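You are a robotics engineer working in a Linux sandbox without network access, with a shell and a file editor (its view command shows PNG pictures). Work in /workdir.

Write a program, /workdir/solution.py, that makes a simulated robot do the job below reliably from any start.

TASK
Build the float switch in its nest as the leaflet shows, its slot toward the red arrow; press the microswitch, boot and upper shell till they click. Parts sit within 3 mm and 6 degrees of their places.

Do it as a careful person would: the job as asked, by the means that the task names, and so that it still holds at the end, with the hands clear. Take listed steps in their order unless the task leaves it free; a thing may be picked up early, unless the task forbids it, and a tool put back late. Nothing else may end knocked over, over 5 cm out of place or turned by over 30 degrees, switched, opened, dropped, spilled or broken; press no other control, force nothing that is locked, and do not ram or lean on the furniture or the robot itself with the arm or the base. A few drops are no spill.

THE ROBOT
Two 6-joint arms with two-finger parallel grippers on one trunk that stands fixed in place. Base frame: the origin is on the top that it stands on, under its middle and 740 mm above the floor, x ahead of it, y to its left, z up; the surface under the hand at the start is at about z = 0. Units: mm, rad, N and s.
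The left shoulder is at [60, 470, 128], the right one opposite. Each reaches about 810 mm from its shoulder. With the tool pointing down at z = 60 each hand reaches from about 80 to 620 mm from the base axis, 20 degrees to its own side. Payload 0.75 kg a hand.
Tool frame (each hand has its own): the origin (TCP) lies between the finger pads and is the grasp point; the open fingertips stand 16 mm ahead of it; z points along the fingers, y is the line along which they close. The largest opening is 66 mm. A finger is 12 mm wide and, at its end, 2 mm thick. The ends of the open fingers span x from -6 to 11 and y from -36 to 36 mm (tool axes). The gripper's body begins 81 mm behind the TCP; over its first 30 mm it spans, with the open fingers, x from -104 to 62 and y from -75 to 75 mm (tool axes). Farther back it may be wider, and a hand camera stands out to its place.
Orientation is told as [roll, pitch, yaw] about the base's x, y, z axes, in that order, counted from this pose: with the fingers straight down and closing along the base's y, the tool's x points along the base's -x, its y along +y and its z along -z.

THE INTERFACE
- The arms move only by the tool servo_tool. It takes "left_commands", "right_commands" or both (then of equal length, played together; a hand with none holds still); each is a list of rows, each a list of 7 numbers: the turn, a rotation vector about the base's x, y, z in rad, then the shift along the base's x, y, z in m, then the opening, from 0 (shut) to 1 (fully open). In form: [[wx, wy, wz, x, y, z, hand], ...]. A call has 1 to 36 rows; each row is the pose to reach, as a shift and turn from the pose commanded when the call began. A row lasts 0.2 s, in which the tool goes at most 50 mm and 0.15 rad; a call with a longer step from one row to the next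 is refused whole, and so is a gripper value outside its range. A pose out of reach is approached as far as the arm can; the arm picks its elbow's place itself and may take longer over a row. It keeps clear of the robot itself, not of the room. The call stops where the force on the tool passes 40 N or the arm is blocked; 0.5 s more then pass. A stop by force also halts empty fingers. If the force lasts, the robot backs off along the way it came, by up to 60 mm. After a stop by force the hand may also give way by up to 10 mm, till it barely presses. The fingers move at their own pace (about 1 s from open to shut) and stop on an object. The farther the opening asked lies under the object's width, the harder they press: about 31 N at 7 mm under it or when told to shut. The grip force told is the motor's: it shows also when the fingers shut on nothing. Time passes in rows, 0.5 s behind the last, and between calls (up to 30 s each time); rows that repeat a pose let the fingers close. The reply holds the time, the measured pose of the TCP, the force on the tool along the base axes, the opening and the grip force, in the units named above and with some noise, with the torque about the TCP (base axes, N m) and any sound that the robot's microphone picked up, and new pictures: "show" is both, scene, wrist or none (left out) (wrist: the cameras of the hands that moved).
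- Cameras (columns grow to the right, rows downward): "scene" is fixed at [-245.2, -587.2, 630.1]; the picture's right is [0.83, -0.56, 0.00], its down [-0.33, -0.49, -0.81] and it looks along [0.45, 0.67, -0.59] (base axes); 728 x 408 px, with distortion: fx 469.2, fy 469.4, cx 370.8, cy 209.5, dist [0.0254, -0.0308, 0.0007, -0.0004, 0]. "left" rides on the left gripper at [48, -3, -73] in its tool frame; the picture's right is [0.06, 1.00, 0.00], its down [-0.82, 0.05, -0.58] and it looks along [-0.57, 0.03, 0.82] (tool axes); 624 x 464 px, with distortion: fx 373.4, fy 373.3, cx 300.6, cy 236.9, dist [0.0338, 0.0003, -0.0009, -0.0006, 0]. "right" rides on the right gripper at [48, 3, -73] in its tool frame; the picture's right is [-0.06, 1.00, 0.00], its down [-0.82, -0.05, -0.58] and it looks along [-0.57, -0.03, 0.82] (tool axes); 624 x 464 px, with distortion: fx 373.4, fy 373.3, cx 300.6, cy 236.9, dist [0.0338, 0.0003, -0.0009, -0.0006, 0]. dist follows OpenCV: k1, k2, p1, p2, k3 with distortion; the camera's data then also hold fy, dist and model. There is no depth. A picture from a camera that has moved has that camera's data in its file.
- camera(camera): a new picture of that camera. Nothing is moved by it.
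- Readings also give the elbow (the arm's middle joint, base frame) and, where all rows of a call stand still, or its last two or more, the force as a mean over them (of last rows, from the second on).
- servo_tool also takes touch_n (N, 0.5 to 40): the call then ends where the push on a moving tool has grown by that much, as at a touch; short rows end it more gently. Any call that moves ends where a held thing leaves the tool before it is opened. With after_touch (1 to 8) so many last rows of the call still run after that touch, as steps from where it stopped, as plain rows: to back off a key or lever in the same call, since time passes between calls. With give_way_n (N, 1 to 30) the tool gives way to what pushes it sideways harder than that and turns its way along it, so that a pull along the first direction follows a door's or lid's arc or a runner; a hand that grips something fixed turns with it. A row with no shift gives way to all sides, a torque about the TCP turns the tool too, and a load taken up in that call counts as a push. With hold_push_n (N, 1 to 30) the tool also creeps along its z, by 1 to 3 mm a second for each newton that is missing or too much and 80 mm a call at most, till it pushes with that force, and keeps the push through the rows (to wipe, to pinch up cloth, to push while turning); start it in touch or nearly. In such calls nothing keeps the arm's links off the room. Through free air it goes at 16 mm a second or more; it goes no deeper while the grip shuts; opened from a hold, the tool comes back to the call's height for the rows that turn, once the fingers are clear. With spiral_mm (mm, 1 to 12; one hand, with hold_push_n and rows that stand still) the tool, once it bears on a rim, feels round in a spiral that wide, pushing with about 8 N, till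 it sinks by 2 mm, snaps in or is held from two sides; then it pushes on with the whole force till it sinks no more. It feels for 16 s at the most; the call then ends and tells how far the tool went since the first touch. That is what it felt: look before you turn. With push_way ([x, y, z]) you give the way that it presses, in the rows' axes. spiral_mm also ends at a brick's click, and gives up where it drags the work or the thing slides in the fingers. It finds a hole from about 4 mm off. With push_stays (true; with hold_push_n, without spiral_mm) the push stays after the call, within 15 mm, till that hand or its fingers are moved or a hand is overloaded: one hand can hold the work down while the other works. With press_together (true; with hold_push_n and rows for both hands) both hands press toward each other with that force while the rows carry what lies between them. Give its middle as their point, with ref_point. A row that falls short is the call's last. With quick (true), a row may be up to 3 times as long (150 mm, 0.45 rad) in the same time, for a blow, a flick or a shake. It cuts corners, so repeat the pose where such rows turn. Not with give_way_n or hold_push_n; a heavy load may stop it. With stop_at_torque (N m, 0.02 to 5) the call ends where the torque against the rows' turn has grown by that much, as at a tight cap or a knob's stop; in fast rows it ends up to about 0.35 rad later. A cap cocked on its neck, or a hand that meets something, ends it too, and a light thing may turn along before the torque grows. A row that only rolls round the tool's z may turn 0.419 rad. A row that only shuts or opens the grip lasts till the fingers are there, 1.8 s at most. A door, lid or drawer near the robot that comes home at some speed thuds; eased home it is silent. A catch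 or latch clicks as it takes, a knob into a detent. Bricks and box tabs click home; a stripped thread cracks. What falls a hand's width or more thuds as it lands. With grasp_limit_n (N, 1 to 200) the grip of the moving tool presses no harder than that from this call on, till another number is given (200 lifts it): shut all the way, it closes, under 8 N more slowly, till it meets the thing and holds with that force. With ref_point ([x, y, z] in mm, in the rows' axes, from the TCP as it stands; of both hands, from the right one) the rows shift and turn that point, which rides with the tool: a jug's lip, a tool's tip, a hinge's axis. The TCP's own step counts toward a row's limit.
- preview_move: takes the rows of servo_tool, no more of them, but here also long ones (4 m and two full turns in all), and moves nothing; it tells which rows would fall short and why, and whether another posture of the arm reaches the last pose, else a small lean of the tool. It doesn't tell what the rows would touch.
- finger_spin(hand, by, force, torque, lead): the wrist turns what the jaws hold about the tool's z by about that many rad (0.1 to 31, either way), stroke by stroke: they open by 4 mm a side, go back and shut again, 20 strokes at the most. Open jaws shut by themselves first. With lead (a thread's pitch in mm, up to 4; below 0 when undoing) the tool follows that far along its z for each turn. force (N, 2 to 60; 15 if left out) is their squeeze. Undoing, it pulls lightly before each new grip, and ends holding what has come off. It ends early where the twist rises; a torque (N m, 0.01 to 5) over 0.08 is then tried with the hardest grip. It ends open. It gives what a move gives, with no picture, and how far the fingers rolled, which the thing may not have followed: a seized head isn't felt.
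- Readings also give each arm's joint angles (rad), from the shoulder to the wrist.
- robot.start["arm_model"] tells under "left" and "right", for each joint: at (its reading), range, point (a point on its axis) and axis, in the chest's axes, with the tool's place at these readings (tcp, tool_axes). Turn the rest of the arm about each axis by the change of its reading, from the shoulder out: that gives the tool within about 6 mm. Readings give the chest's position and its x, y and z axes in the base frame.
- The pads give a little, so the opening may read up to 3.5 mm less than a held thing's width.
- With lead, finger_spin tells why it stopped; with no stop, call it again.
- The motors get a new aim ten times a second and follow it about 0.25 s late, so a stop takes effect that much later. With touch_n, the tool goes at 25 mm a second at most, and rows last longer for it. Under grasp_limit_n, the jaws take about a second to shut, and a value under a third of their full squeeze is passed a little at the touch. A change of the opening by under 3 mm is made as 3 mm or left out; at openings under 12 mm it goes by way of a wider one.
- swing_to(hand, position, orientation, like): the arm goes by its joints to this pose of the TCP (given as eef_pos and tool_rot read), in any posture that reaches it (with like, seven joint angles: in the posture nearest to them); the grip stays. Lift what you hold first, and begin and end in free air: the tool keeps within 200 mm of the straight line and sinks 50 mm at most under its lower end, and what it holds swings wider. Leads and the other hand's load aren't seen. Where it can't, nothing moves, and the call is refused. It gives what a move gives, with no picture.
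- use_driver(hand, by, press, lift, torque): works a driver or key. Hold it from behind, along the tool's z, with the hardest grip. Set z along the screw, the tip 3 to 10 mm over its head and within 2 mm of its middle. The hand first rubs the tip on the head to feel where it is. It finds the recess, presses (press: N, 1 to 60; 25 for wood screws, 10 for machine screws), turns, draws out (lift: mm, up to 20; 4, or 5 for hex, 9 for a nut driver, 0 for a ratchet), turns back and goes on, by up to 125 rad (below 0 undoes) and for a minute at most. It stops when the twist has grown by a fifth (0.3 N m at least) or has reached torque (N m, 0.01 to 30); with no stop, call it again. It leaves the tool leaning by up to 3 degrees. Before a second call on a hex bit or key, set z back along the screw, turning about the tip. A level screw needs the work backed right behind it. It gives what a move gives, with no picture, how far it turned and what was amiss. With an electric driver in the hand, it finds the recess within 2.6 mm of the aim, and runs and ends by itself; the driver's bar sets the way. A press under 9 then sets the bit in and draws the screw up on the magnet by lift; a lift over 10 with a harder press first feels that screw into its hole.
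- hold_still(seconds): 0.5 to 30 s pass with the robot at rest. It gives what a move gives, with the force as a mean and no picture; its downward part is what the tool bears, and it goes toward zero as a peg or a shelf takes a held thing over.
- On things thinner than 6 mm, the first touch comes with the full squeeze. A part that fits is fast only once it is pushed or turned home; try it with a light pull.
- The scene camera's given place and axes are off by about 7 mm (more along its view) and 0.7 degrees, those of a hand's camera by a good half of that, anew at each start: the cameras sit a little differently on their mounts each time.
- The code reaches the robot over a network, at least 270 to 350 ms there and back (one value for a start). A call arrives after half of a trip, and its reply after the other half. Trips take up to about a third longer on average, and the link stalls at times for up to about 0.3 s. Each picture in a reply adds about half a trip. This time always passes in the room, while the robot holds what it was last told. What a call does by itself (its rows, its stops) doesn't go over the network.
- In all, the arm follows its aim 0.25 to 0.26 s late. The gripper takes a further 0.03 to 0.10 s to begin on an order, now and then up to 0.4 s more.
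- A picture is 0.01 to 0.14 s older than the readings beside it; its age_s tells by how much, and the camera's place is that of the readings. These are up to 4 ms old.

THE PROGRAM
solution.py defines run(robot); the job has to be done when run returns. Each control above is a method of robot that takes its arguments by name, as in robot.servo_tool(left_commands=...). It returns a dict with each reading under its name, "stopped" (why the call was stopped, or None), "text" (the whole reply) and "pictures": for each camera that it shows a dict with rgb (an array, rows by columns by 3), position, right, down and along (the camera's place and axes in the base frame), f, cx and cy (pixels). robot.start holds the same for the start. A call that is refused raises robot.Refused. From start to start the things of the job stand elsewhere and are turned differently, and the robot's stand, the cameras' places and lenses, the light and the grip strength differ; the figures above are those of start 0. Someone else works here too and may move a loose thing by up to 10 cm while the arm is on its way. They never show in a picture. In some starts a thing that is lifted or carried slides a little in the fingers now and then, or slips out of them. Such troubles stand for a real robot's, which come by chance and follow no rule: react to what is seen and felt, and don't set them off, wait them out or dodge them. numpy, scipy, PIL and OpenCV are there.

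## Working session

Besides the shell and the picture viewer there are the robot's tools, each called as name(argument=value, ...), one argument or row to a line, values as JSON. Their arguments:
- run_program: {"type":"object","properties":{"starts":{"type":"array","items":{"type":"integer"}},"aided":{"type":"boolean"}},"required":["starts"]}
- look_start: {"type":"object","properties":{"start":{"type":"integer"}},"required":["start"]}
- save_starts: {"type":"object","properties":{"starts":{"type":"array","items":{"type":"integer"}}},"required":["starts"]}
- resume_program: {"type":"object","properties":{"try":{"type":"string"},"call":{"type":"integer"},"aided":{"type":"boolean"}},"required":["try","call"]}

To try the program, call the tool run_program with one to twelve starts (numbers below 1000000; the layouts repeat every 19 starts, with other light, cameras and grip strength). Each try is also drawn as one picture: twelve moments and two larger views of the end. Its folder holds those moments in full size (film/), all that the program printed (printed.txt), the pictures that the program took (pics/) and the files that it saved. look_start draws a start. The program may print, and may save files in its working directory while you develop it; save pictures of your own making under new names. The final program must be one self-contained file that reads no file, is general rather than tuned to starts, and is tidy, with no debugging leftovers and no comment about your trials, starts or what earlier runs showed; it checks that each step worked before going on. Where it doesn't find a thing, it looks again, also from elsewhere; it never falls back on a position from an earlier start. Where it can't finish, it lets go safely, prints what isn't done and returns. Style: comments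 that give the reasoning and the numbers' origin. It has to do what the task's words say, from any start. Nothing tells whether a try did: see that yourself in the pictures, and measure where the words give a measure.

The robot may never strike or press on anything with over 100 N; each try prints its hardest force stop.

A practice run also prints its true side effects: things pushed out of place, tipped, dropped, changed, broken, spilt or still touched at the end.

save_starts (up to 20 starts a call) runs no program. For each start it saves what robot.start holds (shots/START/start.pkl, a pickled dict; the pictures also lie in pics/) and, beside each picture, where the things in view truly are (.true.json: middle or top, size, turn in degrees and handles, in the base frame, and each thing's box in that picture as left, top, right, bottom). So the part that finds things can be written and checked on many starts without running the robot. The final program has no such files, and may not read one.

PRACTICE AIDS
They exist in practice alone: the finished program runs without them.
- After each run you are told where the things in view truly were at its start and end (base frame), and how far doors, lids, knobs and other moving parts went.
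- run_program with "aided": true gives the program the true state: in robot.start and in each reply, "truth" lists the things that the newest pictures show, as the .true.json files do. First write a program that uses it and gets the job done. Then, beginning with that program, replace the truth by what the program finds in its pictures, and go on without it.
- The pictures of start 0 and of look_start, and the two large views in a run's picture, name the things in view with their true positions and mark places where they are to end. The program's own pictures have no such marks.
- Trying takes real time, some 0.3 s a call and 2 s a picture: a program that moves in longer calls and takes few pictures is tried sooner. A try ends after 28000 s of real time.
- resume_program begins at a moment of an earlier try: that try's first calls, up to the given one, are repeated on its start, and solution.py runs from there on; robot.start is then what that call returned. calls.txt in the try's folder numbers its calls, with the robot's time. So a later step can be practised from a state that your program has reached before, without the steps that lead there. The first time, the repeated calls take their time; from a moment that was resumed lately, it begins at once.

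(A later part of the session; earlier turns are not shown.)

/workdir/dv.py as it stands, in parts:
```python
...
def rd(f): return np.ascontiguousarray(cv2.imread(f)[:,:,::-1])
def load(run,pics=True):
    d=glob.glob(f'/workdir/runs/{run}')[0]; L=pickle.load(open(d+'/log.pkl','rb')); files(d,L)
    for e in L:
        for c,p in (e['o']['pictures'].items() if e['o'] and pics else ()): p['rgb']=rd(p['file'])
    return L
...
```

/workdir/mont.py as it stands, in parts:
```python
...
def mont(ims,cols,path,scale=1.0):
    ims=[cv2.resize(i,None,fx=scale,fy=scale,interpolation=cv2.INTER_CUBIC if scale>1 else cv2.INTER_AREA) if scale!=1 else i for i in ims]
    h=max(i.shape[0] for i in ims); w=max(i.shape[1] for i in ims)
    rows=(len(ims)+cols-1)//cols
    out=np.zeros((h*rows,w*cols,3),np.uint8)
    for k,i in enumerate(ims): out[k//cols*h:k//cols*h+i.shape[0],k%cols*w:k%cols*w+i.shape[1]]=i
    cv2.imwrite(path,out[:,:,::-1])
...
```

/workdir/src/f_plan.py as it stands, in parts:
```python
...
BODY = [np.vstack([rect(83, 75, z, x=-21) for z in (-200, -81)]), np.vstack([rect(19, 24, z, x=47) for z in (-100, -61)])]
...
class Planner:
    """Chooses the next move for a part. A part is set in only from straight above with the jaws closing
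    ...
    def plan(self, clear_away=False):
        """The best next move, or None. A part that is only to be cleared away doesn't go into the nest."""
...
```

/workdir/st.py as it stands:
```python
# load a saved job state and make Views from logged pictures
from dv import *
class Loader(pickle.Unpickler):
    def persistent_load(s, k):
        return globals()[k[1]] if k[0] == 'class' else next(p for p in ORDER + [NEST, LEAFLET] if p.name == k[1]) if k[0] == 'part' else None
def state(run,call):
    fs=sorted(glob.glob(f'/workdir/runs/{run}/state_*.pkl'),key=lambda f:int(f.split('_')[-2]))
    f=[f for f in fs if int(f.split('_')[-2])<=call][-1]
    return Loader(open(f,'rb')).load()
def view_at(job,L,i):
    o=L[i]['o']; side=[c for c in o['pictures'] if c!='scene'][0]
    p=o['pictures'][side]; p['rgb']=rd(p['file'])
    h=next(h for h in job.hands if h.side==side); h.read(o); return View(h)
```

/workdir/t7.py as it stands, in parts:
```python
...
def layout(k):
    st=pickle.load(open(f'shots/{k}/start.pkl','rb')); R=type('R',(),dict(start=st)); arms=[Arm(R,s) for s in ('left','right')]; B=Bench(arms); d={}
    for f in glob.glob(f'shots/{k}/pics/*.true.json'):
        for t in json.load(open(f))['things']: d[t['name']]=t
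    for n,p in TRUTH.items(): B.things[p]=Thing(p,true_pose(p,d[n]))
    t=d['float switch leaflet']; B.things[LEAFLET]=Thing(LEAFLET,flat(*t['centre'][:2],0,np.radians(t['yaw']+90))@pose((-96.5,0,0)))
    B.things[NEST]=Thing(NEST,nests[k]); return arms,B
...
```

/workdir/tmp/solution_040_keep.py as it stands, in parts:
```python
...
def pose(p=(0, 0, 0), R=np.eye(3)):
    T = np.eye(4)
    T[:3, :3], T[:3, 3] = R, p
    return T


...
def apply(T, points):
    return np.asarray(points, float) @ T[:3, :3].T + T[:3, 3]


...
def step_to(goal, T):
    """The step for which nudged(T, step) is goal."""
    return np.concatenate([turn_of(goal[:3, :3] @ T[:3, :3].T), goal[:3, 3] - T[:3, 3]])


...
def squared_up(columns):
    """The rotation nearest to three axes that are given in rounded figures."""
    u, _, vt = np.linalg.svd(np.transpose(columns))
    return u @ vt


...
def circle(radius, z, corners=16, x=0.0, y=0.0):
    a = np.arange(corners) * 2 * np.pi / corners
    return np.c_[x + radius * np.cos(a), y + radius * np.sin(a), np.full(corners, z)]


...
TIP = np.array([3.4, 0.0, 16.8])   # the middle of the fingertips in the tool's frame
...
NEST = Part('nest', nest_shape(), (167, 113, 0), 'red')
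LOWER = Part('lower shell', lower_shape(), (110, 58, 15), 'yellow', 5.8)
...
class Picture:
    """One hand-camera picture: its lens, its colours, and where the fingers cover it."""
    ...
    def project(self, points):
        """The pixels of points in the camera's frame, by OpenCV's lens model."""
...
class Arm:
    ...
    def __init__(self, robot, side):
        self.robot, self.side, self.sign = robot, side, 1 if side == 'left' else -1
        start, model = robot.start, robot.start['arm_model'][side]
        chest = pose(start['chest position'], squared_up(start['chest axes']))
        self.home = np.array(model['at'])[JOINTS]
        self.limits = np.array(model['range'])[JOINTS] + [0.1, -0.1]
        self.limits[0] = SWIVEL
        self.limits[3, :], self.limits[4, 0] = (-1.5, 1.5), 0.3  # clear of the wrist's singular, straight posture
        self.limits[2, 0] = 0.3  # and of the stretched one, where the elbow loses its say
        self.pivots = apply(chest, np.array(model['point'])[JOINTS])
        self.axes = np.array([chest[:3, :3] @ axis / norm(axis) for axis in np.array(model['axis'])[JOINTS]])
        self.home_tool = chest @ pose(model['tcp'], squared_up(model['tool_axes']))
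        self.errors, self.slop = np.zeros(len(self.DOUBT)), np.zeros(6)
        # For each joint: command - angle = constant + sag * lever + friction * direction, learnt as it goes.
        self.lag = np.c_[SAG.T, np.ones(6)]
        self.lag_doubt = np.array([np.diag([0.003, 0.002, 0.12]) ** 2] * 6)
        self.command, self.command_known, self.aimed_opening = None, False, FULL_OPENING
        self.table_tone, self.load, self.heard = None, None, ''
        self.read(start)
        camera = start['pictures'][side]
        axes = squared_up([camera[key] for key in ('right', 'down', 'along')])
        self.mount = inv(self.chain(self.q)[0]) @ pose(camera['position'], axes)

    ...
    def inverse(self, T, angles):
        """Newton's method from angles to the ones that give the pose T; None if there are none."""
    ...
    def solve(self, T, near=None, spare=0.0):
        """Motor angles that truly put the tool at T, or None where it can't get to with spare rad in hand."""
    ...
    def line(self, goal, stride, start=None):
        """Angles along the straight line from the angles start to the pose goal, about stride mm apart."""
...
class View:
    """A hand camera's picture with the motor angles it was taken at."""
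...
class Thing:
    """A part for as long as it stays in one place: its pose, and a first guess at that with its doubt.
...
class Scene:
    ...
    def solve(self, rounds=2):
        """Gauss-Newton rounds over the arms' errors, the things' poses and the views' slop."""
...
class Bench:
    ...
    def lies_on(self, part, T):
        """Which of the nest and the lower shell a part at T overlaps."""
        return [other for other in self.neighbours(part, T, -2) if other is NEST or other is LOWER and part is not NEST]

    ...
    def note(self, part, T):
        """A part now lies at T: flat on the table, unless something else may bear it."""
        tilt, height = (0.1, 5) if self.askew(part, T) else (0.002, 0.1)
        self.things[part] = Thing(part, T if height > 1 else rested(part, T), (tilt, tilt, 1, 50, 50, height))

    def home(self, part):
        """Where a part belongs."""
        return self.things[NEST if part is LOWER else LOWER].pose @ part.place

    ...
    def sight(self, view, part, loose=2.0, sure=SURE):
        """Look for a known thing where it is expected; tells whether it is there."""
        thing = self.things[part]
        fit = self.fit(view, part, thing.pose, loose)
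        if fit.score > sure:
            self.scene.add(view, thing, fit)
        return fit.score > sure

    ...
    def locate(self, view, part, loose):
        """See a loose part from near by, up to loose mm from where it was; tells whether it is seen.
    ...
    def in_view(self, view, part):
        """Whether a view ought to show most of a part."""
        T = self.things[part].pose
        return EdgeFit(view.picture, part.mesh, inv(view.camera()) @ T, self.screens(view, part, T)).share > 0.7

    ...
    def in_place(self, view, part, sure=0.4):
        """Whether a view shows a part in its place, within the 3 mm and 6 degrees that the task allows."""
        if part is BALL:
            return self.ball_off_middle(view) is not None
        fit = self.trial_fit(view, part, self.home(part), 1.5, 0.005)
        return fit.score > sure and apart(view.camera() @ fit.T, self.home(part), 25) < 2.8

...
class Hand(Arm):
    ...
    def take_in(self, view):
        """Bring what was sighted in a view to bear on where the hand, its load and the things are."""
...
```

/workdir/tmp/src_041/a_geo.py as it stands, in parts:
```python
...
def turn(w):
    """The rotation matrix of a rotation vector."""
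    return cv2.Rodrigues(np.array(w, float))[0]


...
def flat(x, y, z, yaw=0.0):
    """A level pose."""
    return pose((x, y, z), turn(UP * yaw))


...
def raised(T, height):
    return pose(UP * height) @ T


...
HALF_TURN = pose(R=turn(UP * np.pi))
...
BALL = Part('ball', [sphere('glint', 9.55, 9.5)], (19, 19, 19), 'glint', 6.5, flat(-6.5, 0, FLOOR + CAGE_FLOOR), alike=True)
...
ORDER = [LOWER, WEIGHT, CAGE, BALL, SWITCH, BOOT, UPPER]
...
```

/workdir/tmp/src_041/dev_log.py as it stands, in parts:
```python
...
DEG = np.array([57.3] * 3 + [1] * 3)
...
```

```bash
cd /workdir && cat > body.py <<'E'
from dv import *
D=pickle.load(open('runs/049_start101/body.pkl','rb')); ims=[]
def boxes(im,pic,T,sc,off,shapes):
    for c,col in shapes:
        px=(pic.project(apply(T,c))-off)*sc; n=len(c)//2
        for k in range(n):
            for a,b in ((k,(k+1)%n),(n+k,n+(k+1)%n),(k,n+k)): cv2.line(im,tuple(px[a].astype(int).tolist()),tuple(px[b].astype(int).tolist()),col,1,cv2.LINE_AA)
for d in D:
    p=d['scene']; pic=Picture(p); C=pose(p['position'],squared_up([p[k] for k in ('right','down','along')]))
    T=inv(C)@d['tool']; c=pic.project(apply(T,[0,0,-100])); off=np.clip((c-[130,150]).astype(int),0,[728-260,408-300])
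    im=cv2.resize(pic.rgb[off[1]:off[1]+300,off[0]:off[0]+260],None,fx=2.4,fy=2.4,interpolation=cv2.INTER_CUBIC); im=(255*(im/255)**0.6).astype(np.uint8)
    boxes(im,pic,T,2.4,off,[(BODY[0],(255,0,0)),(BODY[1],(0,0,255))])
    for s in (1,-1): cv2.circle(im,tuple(((pic.project(apply(T,TIP+[0,33*s,0]))-off)*2.4).astype(int).tolist()),3,(255,255,0),-1)
    cv2.putText(im,str(d['yaw']),(5,25),0,.9,(255,0,0),2); ims.append(im)
mont(ims,3,'tmp/body.png')
E
python body.py
```

```text
(no output)
```

View /workdir/tmp/body.png

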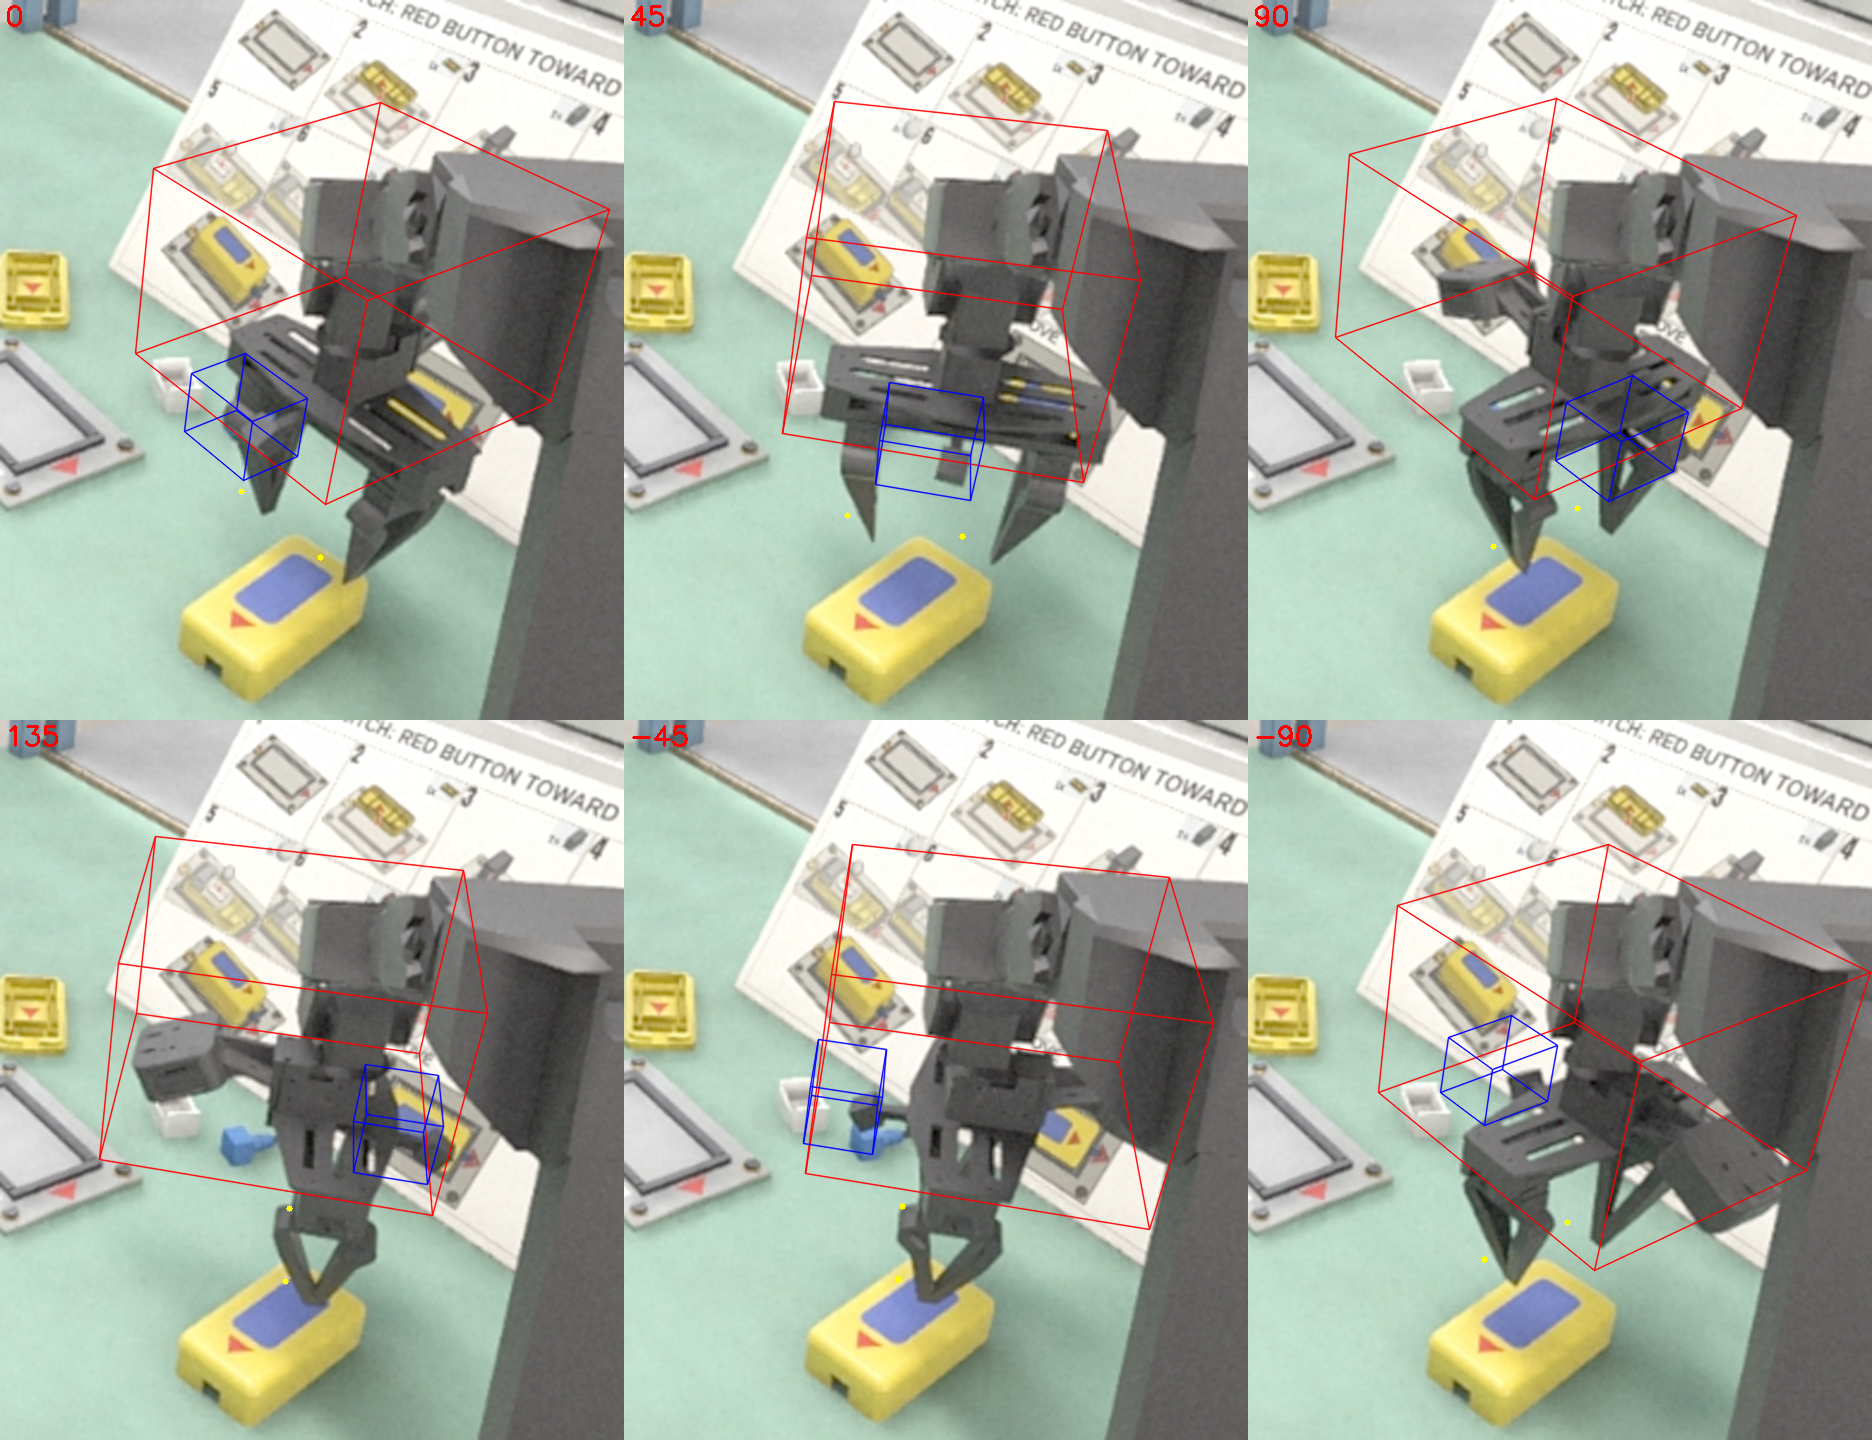

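```bash
cd /workdir && cat > body2.py <<'E'
from dv import *
D=pickle.load(open('runs/049_start101/body.pkl','rb')); ims=[]
SH=np.array([27,24])/2.4
sc=7
for d in D:
    if d['yaw'] not in (90,135,-90): continue
    p=d['scene']; pic=Picture(p); C=pose(p['position'],squared_up([p[k] for k in ('right','down','along')]))
    T=inv(C)@d['tool']; pr=lambda x:pic.project(apply(T,np.array(x,float)))+SH
    c=pr([-85,0,-115]); off=(c-[45,45]).astype(int)
    im=cv2.resize(pic.rgb[off[1]:off[1]+90,off[0]:off[0]+90],None,fx=sc,fy=sc,interpolation=cv2.INTER_CUBIC); im=(255*(im/255)**0.5).astype(np.uint8)
    P=lambda x:tuple(((pr(x)-off+0.5)*sc).astype(int).tolist())
    for x in (-60,-80,-104,-120):
        cv2.line(im,P([x,0,-80]),P([x,0,-160]),(255,0,0) if x==-104 else (0,0,255),1,cv2.LINE_AA); cv2.putText(im,str(x),P([x,0,-80]),0,.45,(255,0,0),1)
    for z in (-81,-100,-120,-140,-160):
        cv2.line(im,P([-60,0,z]),P([-120,0,z]),(0,0,255),1,cv2.LINE_AA); cv2.putText(im,str(z),P([-128,0,z]),0,.45,(0,0,255),1)
    print(d['yaw'],'view dir in tool',(inv(T)[:3,3]-[-85,0,-115])/norm(inv(T)[:3,3]-[-85,0,-115])*100)
    cv2.putText(im,str(d['yaw']),(5,25),0,.9,(255,0,0),2); ims.append(im)
mont(ims,3,'tmp/body.png')
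E
python body2.py; python - <<'E'
import json,glob,numpy as np
np.set_printoptions(precision=2,suppress=True,linewidth=200)
for f in sorted(glob.glob('/workdir/runs/047_start101/pics/*_right.json')):
    n=int(f.split('/')[-1][:3])
    if 150<n<290:
        d=json.load(open(f)); print(n,np.round(d['position']).tolist(),np.round(d['along'],2).tolist(),np.round(d['right'],2).tolist())
E
```

```text
90 view dir in tool [ 61.8  60.4 -50.3]
135 view dir in tool [  4.4  84.1 -53.9]
-90 view dir in tool [-46.  -68.2 -56.8]
152 [326.0, -75.0, 74.0] [-0.9, -0.22, -0.37] [0.21, -0.98, 0.06]
157 [346.0, -72.0, 84.0] [-0.9, -0.22, -0.38] [0.21, -0.98, 0.06]
160 [247.0, -147.0, 137.0] [-0.02, 0.05, -1.0] [0.98, 0.22, -0.01]
161 [242.0, -128.0, 117.0] [-0.02, 0.05, -1.0] [0.98, 0.22, -0.01]
162 [243.0, -118.0, 108.0] [-0.02, 0.05, -1.0] [0.98, 0.22, -0.01]
170 [190.0, -83.0, 169.0] [0.6, -0.03, -0.8] [0.01, 1.0, -0.03]
171 [245.0, -147.0, 136.0] [-0.03, 0.04, -1.0] [0.98, 0.22, -0.02]
172 [244.0, -128.0, 115.0] [-0.03, 0.04, -1.0] [0.97, 0.23, -0.02]
173 [242.0, -119.0, 109.0] [-0.02, 0.05, -1.0] [0.97, 0.23, -0.01]
181 [189.0, -82.0, 168.0] [0.6, -0.03, -0.8] [0.01, 1.0, -0.03]
182 [246.0, -147.0, 137.0] [-0.02, 0.04, -1.0] [0.98, 0.22, -0.01]
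183 [243.0, -129.0, 116.0] [-0.03, 0.05, -1.0] [0.97, 0.23, -0.01]
184 [242.0, -118.0, 109.0] [-0.02, 0.06, -1.0] [0.97, 0.22, -0.01]
192 [190.0, -82.0, 169.0] [0.61, -0.03, -0.8] [0.01, 1.0, -0.03]
193 [246.0, -147.0, 137.0] [-0.03, 0.04, -1.0] [0.97, 0.22, -0.01]
195 [243.0, -129.0, 116.0] [-0.03, 0.04, -1.0] [0.97, 0.22, -0.02]
196 [243.0, -120.0, 108.0] [-0.02, 0.06, -1.0] [0.98, 0.22, -0.01]
203 [191.0, -81.0, 169.0] [0.61, -0.03, -0.8] [0.01, 1.0, -0.03]
204 [245.0, -147.0, 137.0] [-0.02, 0.04, -1.0] [0.97, 0.22, -0.01]
206 [242.0, -130.0, 115.0] [-0.02, 0.04, -1.0] [0.97, 0.22, -0.01]
207 [242.0, -119.0, 108.0] [-0.02, 0.05, -1.0] [0.98, 0.22, -0.01]
214 [190.0, -82.0, 169.0] [0.6, -0.03, -0.8] [0.01, 1.0, -0.03]
215 [244.0, -146.0, 136.0] [-0.03, 0.04, -1.0] [0.97, 0.22, -0.02]
217 [244.0, -128.0, 116.0] [-0.02, 0.05, -1.0] [0.98, 0.22, -0.01]
218 [242.0, -120.0, 108.0] [-0.02, 0.06, -1.0] [0.97, 0.22, -0.0]
225 [189.0, -82.0, 168.0] [0.61, -0.03, -0.79] [0.01, 1.0, -0.03]
226 [246.0, -146.0, 137.0] [-0.02, 0.05, -1.0] [0.97, 0.22, -0.01]
228 [243.0, -128.0, 116.0] [-0.03, 0.05, -1.0] [0.97, 0.23, -0.02]
229 [241.0, -120.0, 107.0] [-0.02, 0.05, -1.0] [0.97, 0.22, -0.01]
236 [190.0, -82.0, 169.0] [0.61, -0.03, -0.8] [0.01, 1.0, -0.03]
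237 [246.0, -147.0, 138.0] [-0.02, 0.05, -1.0] [0.98, 0.22, -0.01]
238 [244.0, -128.0, 117.0] [-0.02, 0.05, -1.0] [0.97, 0.22, -0.01]
240 [240.0, -119.0, 105.0] [-0.03, 0.05, -1.0] [0.97, 0.22, -0.01]
245 [241.0, -114.0, 128.0] [-0.02, 0.05, -1.0] [0.97, 0.22, -0.01]
247 [333.0, -96.0, 48.0] [-0.99, -0.01, -0.11] [0.0, -1.0, 0.07]
252 [362.0, -97.0, 56.0] [-0.99, 0.0, -0.12] [-0.01, -1.0, 0.08]
254 [286.0, -92.0, 154.0] [-0.54, -0.0, -0.84] [-0.01, -1.0, 0.01]
255 [284.0, -93.0, 124.0] [-0.54, -0.01, -0.84] [-0.02, -1.0, 0.02]
256 [286.0, -92.0, 107.0] [-0.54, -0.01, -0.84] [-0.02, -1.0, 0.02]
259 [285.0, -92.0, 131.0] [-0.54, -0.0, -0.84] [-0.01, -1.0, 0.01]
260 [234.0, 7.0, 141.0] [0.05, 0.56, -0.83] [-1.0, 0.03, -0.04]
261 [236.0, 5.0, 143.0] [0.06, 0.56, -0.83] [-1.0, 0.03, -0.05]
262 [236.0, 6.0, 123.0] [0.05, 0.55, -0.83] [-1.0, 0.03, -0.05]
263 [236.0, 5.0, 121.0] [0.06, 0.56, -0.83] [-1.0, 0.03, -0.05]
272 [236.0, 4.0, 146.0] [0.06, 0.56, -0.83] [-1.0, 0.03, -0.05]
273 [416.0, -35.0, 151.0] [-0.52, 0.14, -0.84] [-0.28, -0.96, 0.02]
274 [414.0, -31.0, 118.0] [-0.53, 0.12, -0.84] [-0.27, -0.96, 0.03]
275 [414.0, -32.0, 107.0] [-0.52, 0.12, -0.84] [-0.27, -0.96, 0.02]
278 [415.0, -33.0, 135.0] [-0.52, 0.13, -0.84] [-0.27, -0.96, 0.01]
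279 [235.0, -12.0, 146.0] [0.05, 0.56, -0.83] [-1.0, 0.02, -0.05]
280 [237.0, -14.0, 145.0] [0.05, 0.56, -0.83] [-1.0, 0.02, -0.04]
281 [237.0, -13.0, 126.0] [0.05, 0.56, -0.83] [-1.0, 0.02, -0.04]
282 [237.0, -14.0, 120.0] [0.05, 0.56, -0.83] [-1.0, 0.02, -0.05]
283 [236.0, -13.0, 121.0] [0.05, 0.55, -0.83] [-1.0, 0.03, -0.04]
```

View /workdir/tmp/body.png

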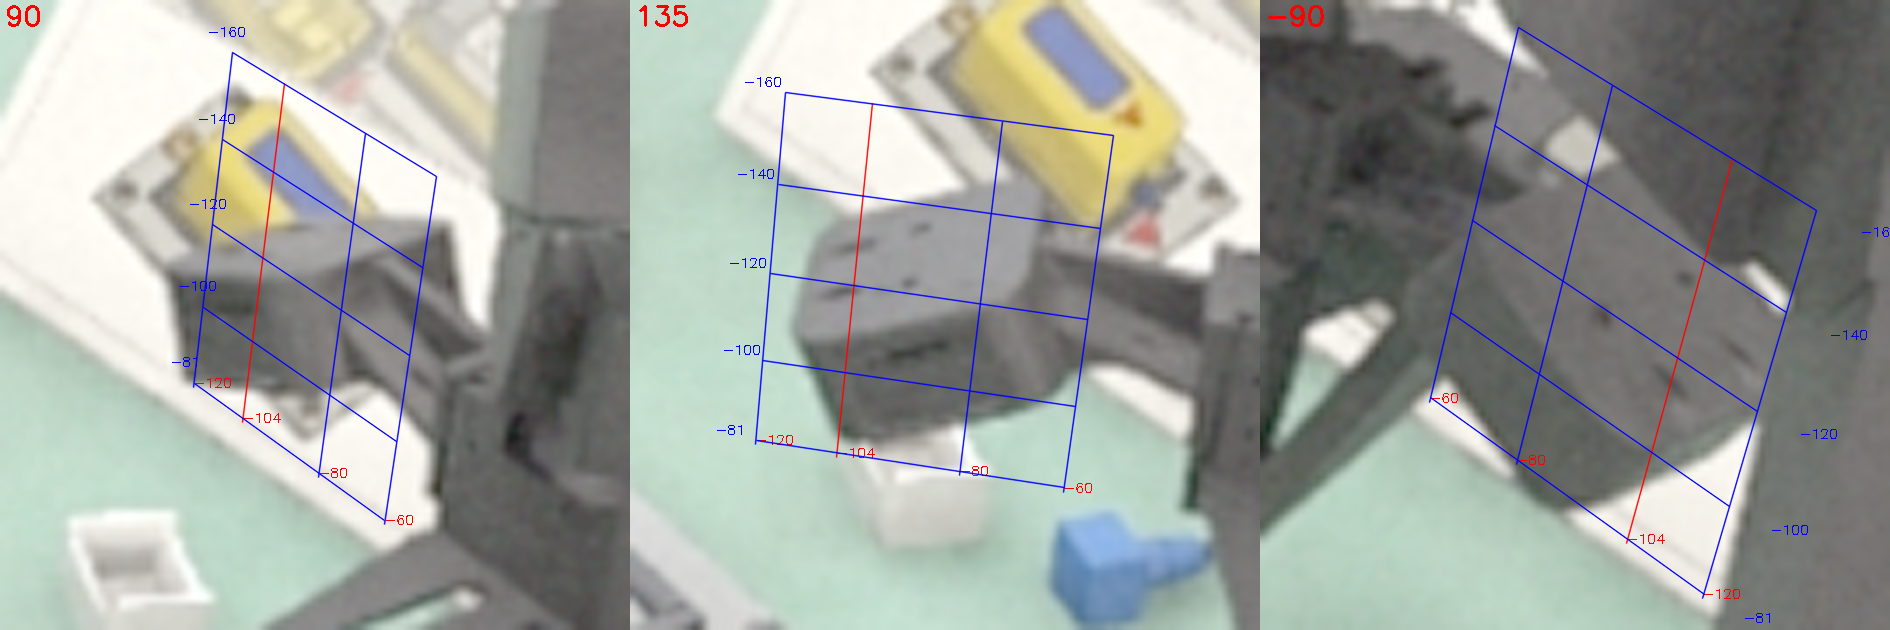

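```bash
cd /workdir; ls runs/048_start99/state* | tr '\n' ' '; cat > t16.py <<'E'
from st import *
import json, dv
G=Planner.plan.__globals__; G['VERBOSE']=True
def view_of(job,f,opening=66):
    p=json.load(open(f[:-4]+'.json')); p['rgb']=rd(f); side=f[:-4].split('_')[-1]
    h=next(h for h in job.hands if h.side==side)
    T=pose(p['position'],squared_up([p[k] for k in ('right','down','along')]))@inv(h.mount)
    h.q=h.inverse(T,h.solve(T,spare=-1)+h.errors[:6]); h.opening=opening; h.reply={'pictures':{side:p}}; return View(h)
if __name__=='__main__':
  job=state('048_start99',38); B=job.bench
  for f in sorted(glob.glob('runs/047_start99/pics/*_left.png'))[-10:-6]:
    print(f); B.note(LOWER,B.home(LOWER)); v=view_of(job,f)
    print(B.in_view(v,NEST), B.sight(v,NEST,6,0.7)); print(B.in_place(v,LOWER,0.68)); print(B.locate(v,LOWER,9)); v.arm.take_in(v)
    print('after',step_to(B.things[LOWER].pose,B.home(LOWER))*DEG); print(B.in_place(v,LOWER,0.68))
E
python t16.py
```

```text
runs/048_start99/state_106_356.9.pkl runs/048_start99/state_122_406.8.pkl runs/048_start99/state_134_441.2.pkl runs/048_start99/state_144_476.3.pkl runs/048_start99/state_156_517.2.pkl runs/048_start99/state_169_557.2.pkl runs/048_start99/state_189_616.6.pkl runs/048_start99/state_207_670.9.pkl runs/048_start99/state_219_704.4.pkl runs/048_start99/state_36_125.3.pkl runs/048_start99/state_38_162.5.pkl runs/048_start99/state_50_194.0.pkl runs/048_start99/state_66_243.5.pkl runs/048_start99/state_78_276.7.pkl runs/048_start99/state_92_313.5.pkl runs/047_start99/pics/072_left.png
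    sight nest 0.84 0.57 [ 0.2  0.   0.1  0.4 -0.  -0.1]
False True
    in place lower shell 0.65 [ 0.1 -0.1  0.3  0.3  0.2 -0.1]
False
    locate lower shell 0.65 1.0 [ 0.2 -0.2  0.4  0.3  0.2 -0.1]
    instead ((0.49), (0.66), array([ 0.1, -0.2,  0.3,  0.3,  0.2, -0.2]))
True
after [ 0.1 -0.1  0.3 -0.1  0.2 -0.1]
    in place lower shell 0.65 [ 0.1 -0.1  0.3 -0.1  0.2 -0.1]
False
runs/047_start99/pics/074_left.png
    sight nest 0.84 0.57 [ 0.1  0.   0.   0.4 -0.3  0.3]
False True
    in place lower shell 0.64 [ 0.1 -0.1  0.3  0.3 -0.1  0.1]
False
    locate lower shell 0.64 0.98 [ 0.1 -0.2  0.4  0.3 -0.1  0.1]
    instead ((0.48), (0.65), array([ 0.1, -0.1,  0.3,  0.3, -0.1,  0.1]))
True
after [ 0.2 -0.1  0.3 -0.1  0.2 -0.2]
    in place lower shell 0.64 [ 0.1 -0.1  0.3 -0.1  0.2 -0.1]
False
runs/047_start99/pics/075_left.png
    sight nest 0.84 0.57 [ 0.2 -0.   0.   0.3  0.3  0. ]
False True
    in place lower shell 0.65 [ 0.1 -0.1  0.3  0.2  0.5 -0.1]
False
    locate lower shell 0.65 0.99 [ 0.3 -0.2  0.4  0.2  0.5 -0.1]
    instead ((0.48), (0.66), array([ 0.3, -0.1,  0.4,  0.2,  0.5, -0.1]))
True
after [ 0.2 -0.1  0.3 -0.1  0.2 -0.1]
    in place lower shell 0.65 [ 0.1 -0.1  0.3 -0.1  0.2 -0.1]
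False
runs/047_start99/pics/077_left.png
    sight nest 0.84 0.58 [ 0.2  0.   0.   0.1 -0.   0.1]
False True
    in place lower shell 0.66 [ 0.1 -0.1  0.3  0.   0.2 -0. ]
False
    locate lower shell 0.66 0.99 [ 0.2 -0.1  0.3  0.1  0.2 -0.1]
    instead ((0.49), (0.67), array([ 0.1, -0.1,  0.3,  0. ,  0.2, -0. ]))
True
after [ 0.1 -0.1  0.3 -0.1  0.2 -0.1]
    in place lower shell 0.66 [ 0.1 -0.1  0.3 -0.1  0.2 -0.1]
False
```

```bash
cd /workdir; sed -n 304,333p src/a_geo.py | cut -c1-200; grep -n -E "^(LOWER|UPPER|WEIGHT|CAGE|BALL|SWITCH|BOOT|NEST)" -A2 src/*.py | head -5; cat > mc5.py <<'E'
# a part that has dropped in or askew on its place: is there a plan?
from t7 import *
def show(m,T):
    if m is None: return 'NONE'
    return f"{type(m).__name__[0]}{'-in' if m.into_nest else ''} {m.cost:.0f}"
for k in map(int,sys.argv[1:]):
    arms,B=layout(k); N=B.things[NEST].pose
    if B.lies_on(BALL,B.things[BALL].pose): B.things.pop(BALL)
    for p in ORDER:
        H=B.home(p); out=[]; sx,sy=p.size[:2]/2
        def tilt(axis,a,edge,off=(0,0,0)): return H@pose(off)@pose(edge)@pose(R=turn(np.array(axis)*np.radians(a)))@pose(-np.array(edge))
        cases={'seated':H,'low':raised(H,-0.5),'high':raised(H,0.6),'half':H@HALF_TURN,
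               'side':tilt([1,0,0],np.degrees(5.5/2/sy),(0,-sy,0),(0,5,0)),'end':tilt([0,-1,0],np.degrees(5.5/2/sx),(-sx,0,0),(5,0,0)),'atop':H@flat(3,3,5.5,0.3)}
        for name,T in cases.items() if p is not BALL else ():
            B.things[p]=Thing(p,T); out.append(name+': '+show(Planner(B,arms,p).plan(),T))
        print(k,p.name,' | '.join(out),flush=True)
        B.things[p]=Thing(p,H); B.built.append(p)
E
(timeout 500 python mc5.py 4 0 > tmp/mc5a.txt 2>&1 & timeout 500 python mc5.py 6 12 > tmp/mc5b.txt 2>&1; wait); cat tmp/mc5a.txt tmp/mc5b.txt
```

```text
        self.middle = UP * size[2] / 2
        self.reach = norm(self.mesh.corners[:, :2], axis=1).max()
        self.skin, self.hull = self.mesh.skin(max(2.5, self.reach / 25)), hull(self.mesh.corners)


TIP = np.array([3.4, 0.0, 16.8])   # the middle of the fingertips in the tool's frame
HALF_TURN = pose(R=turn(UP * np.pi))
NEST_TOP = 8.0                     # the nest's plate, over the table
FLOOR = 4.1                        # the lower shell's, over its underside
CAGE_FLOOR, CAGE_SIDE = 3.0, 16.7  # over the cage's underside

# The places are the middles of the lower shell's pockets. As in the leaflet, both shells' arrows point to the
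# nest's, the weight lies at the far end, the microswitch's button faces the ball and the cable leaves by the slot.
NEST = Part('nest', nest_shape(), (167, 113, 0), 'red')
LOWER = Part('lower shell', lower_shape(), (110, 58, 15), 'yellow', 5.8)
WEIGHT = Part('weight', [block('steel', 9, 18, 24)], (18, 36, 24), 'steel', 13.5, flat(-38.5, 0, FLOOR), alike=True)
CAGE = Part('cage', cage_shape(), (39, 28, 22), 'pale', 9.5, flat(-6.5, 0, FLOOR), alike=True)
BALL = Part('ball', [sphere('glint', 9.55, 9.5)], (19, 19, 19), 'glint', 6.5, flat(-6.5, 0, FLOOR + CAGE_FLOOR), alike=True)
SWITCH = Part('microswitch', switch_shape(), (12, 28, 20), 'dull', 9.5, flat(22.5, 0, FLOOR, np.pi), clicks=True)
BOOT = Part('boot', boot_shape(), (16, 20, 22), 'blue', 10.5, flat(40, 0, FLOOR), clicks=True)
UPPER = Part('upper shell', upper_shape(), (110, 58, 31), 'yellow', 11.0, flat(0, 0, 9), clicks=True)
ORDER = [LOWER, WEIGHT, CAGE, BALL, SWITCH, BOOT, UPPER]

SWITCH.feet = SWITCH.feet[SWITCH.feet[:, 0] < 6.5]  # the button gives way under it
# The ball's rim mirrors what it lies on and so hardly shows; the half of its picture that mirrors the room does.
BALL.look = Mesh([loft(None, [circle(10, 8)]), sphere('glint', 6.6, 13)])
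# The leaflet's origin is the middle of its front foot; it leans away along x. Its place is found only
# to about 15 mm, so the hand keeps clear of a larger one.
LEAFLET = Part('leaflet', [beam('pale', 1, -210, 210, [(0, 0), (193, 0), (193, 265)])], (193, 420, 265), 'pale')
LEAFLET.skin = LEAFLET.skin * [1, 1.1, 1] - ramp(LEAFLET.skin[:, 2:], 0, 50) * [20, 0, 0]
src/a_geo.py:311:NEST_TOP = 8.0                     # the nest's plate, over the table
src/a_geo.py-312-FLOOR = 4.1                        # the lower shell's, over its underside
src/a_geo.py:313:CAGE_FLOOR, CAGE_SIDE = 3.0, 16.7  # over the cage's underside
src/a_geo.py-314-
src/a_geo.py-315-# The places are the middles of the lower shell's pockets. As in the leaflet, both shells' arrows point to the
4 lower shell seated: NONE | low: NONE | high: M-in 3 | half: NONE | side: M-in 2 | end: M-in 0 | atop: M-in 0
4 weight seated: M-in 0 | low: M-in 1 | high: M-in 0 | half: M-in 0 | side: M-in 2 | end: M-in 0 | atop: M-in 0
4 cage seated: M-in 2 | low: M-in 2 | high: M-in 2 | half: M-in 2 | side: M-in 1 | end: M-in 1 | atop: M-in 0
4 ball 
4 microswitch seated: M-in 2 | low: M-in 2 | high: M-in 2 | half: M-in 4 | side: M-in 2 | end: M 11 | atop: NONE
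4 boot seated: M-in 1 | low: M-in 1 | high: M-in 0 | half: M-in 4 | side: M 12 | end: M-in 0 | atop: M-in 0
4 upper shell seated: M-in 0 | low: M-in 0 | high: M-in 0 | half: M-in 2 | side: M-in 0 | end: M-in 0 | atop: M-in 0
0 lower shell seated: NONE | low: NONE | high: M-in 3 | half: NONE | side: M-in 2 | end: M-in 0 | atop: M-in 0
0 weight seated: M-in 0 | low: M-in 1 | high: M-in 0 | half: M-in 0 | side: M-in 2 | end: M-in 0 | atop: M-in 0
0 cage seated: M-in 2 | low: M-in 2 | high: M-in 2 | half: M-in 2 | side: M-in 2 | end: M-in 1 | atop: M-in 0
0 ball 
0 microswitch seated: M-in 2 | low: M-in 2 | high: M-in 2 | half: M-in 5 | side: M-in 2 | end: M 11 | atop: NONE
0 boot seated: M-in 1 | low: M-in 1 | high: M-in 0 | half: M-in 4 | side: M 13 | end: M-in 0 | atop: M-in 0
0 upper shell seated: M-in 0 | low: M-in 0 | high: M-in 0 | half: M-in 2 | side: M-in 0 | end: M-in 0 | atop: M-in 0
6 lower shell seated: NONE | low: NONE | high: M-in 3 | half: NONE | side: M-in 2 | end: M-in 0 | atop: M-in 0
6 weight seated: M-in 0 | low: M-in 1 | high: M-in 0 | half: M-in 0 | side: M-in 2 | end: M-in 0 | atop: M-in 0
6 cage seated: M-in 2 | low: M-in 2 | high: M-in 2 | half: M-in 2 | side: M-in 1 | end: M-in 1 | atop: M-in 0
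6 ball 
6 microswitch seated: M-in 2 | low: M-in 2 | high: M-in 2 | half: M-in 4 | side: M-in 2 | end: M 10 | atop: NONE
6 boot seated: M-in 1 | low: M-in 1 | high: M-in 0 | half: M-in 4 | side: M 12 | end: M-in 0 | atop: M-in 0
6 upper shell seated: M-in 0 | low: M-in 0 | high: M-in 0 | half: M-in 2 | side: M-in 0 | end: M-in 0 | atop: M-in 0
12 lower shell seated: NONE | low: NONE | high: M-in 3 | half: NONE | side: M-in 2 | end: M-in 0 | atop: M-in 0
12 weight seated: M-in 0 | low: M-in 1 | high: M-in 0 | half: M-in 0 | side: M-in 2 | end: M-in 0 | atop: M-in 0
12 cage seated: M-in 2 | low: M-in 2 | high: M-in 2 | half: M-in 2 | side: M-in 1 | end: M-in 1 | atop: M-in 0
12 ball 
12 microswitch seated: M-in 2 | low: M-in 2 | high: M-in 2 | half: M-in 4 | side: M-in 2 | end: M 12 | atop: NONE
12 boot seated: M-in 1 | low: M-in 1 | high: M-in 0 | half: M-in 3 | side: M-in 1 | end: M-in 0 | atop: M-in 0
12 upper shell seated: M-in 0 | low: M-in 0 | high: M-in 0 | half: M-in 1 | side: M-in 0 | end: M-in 0 | atop: M-in 0
```

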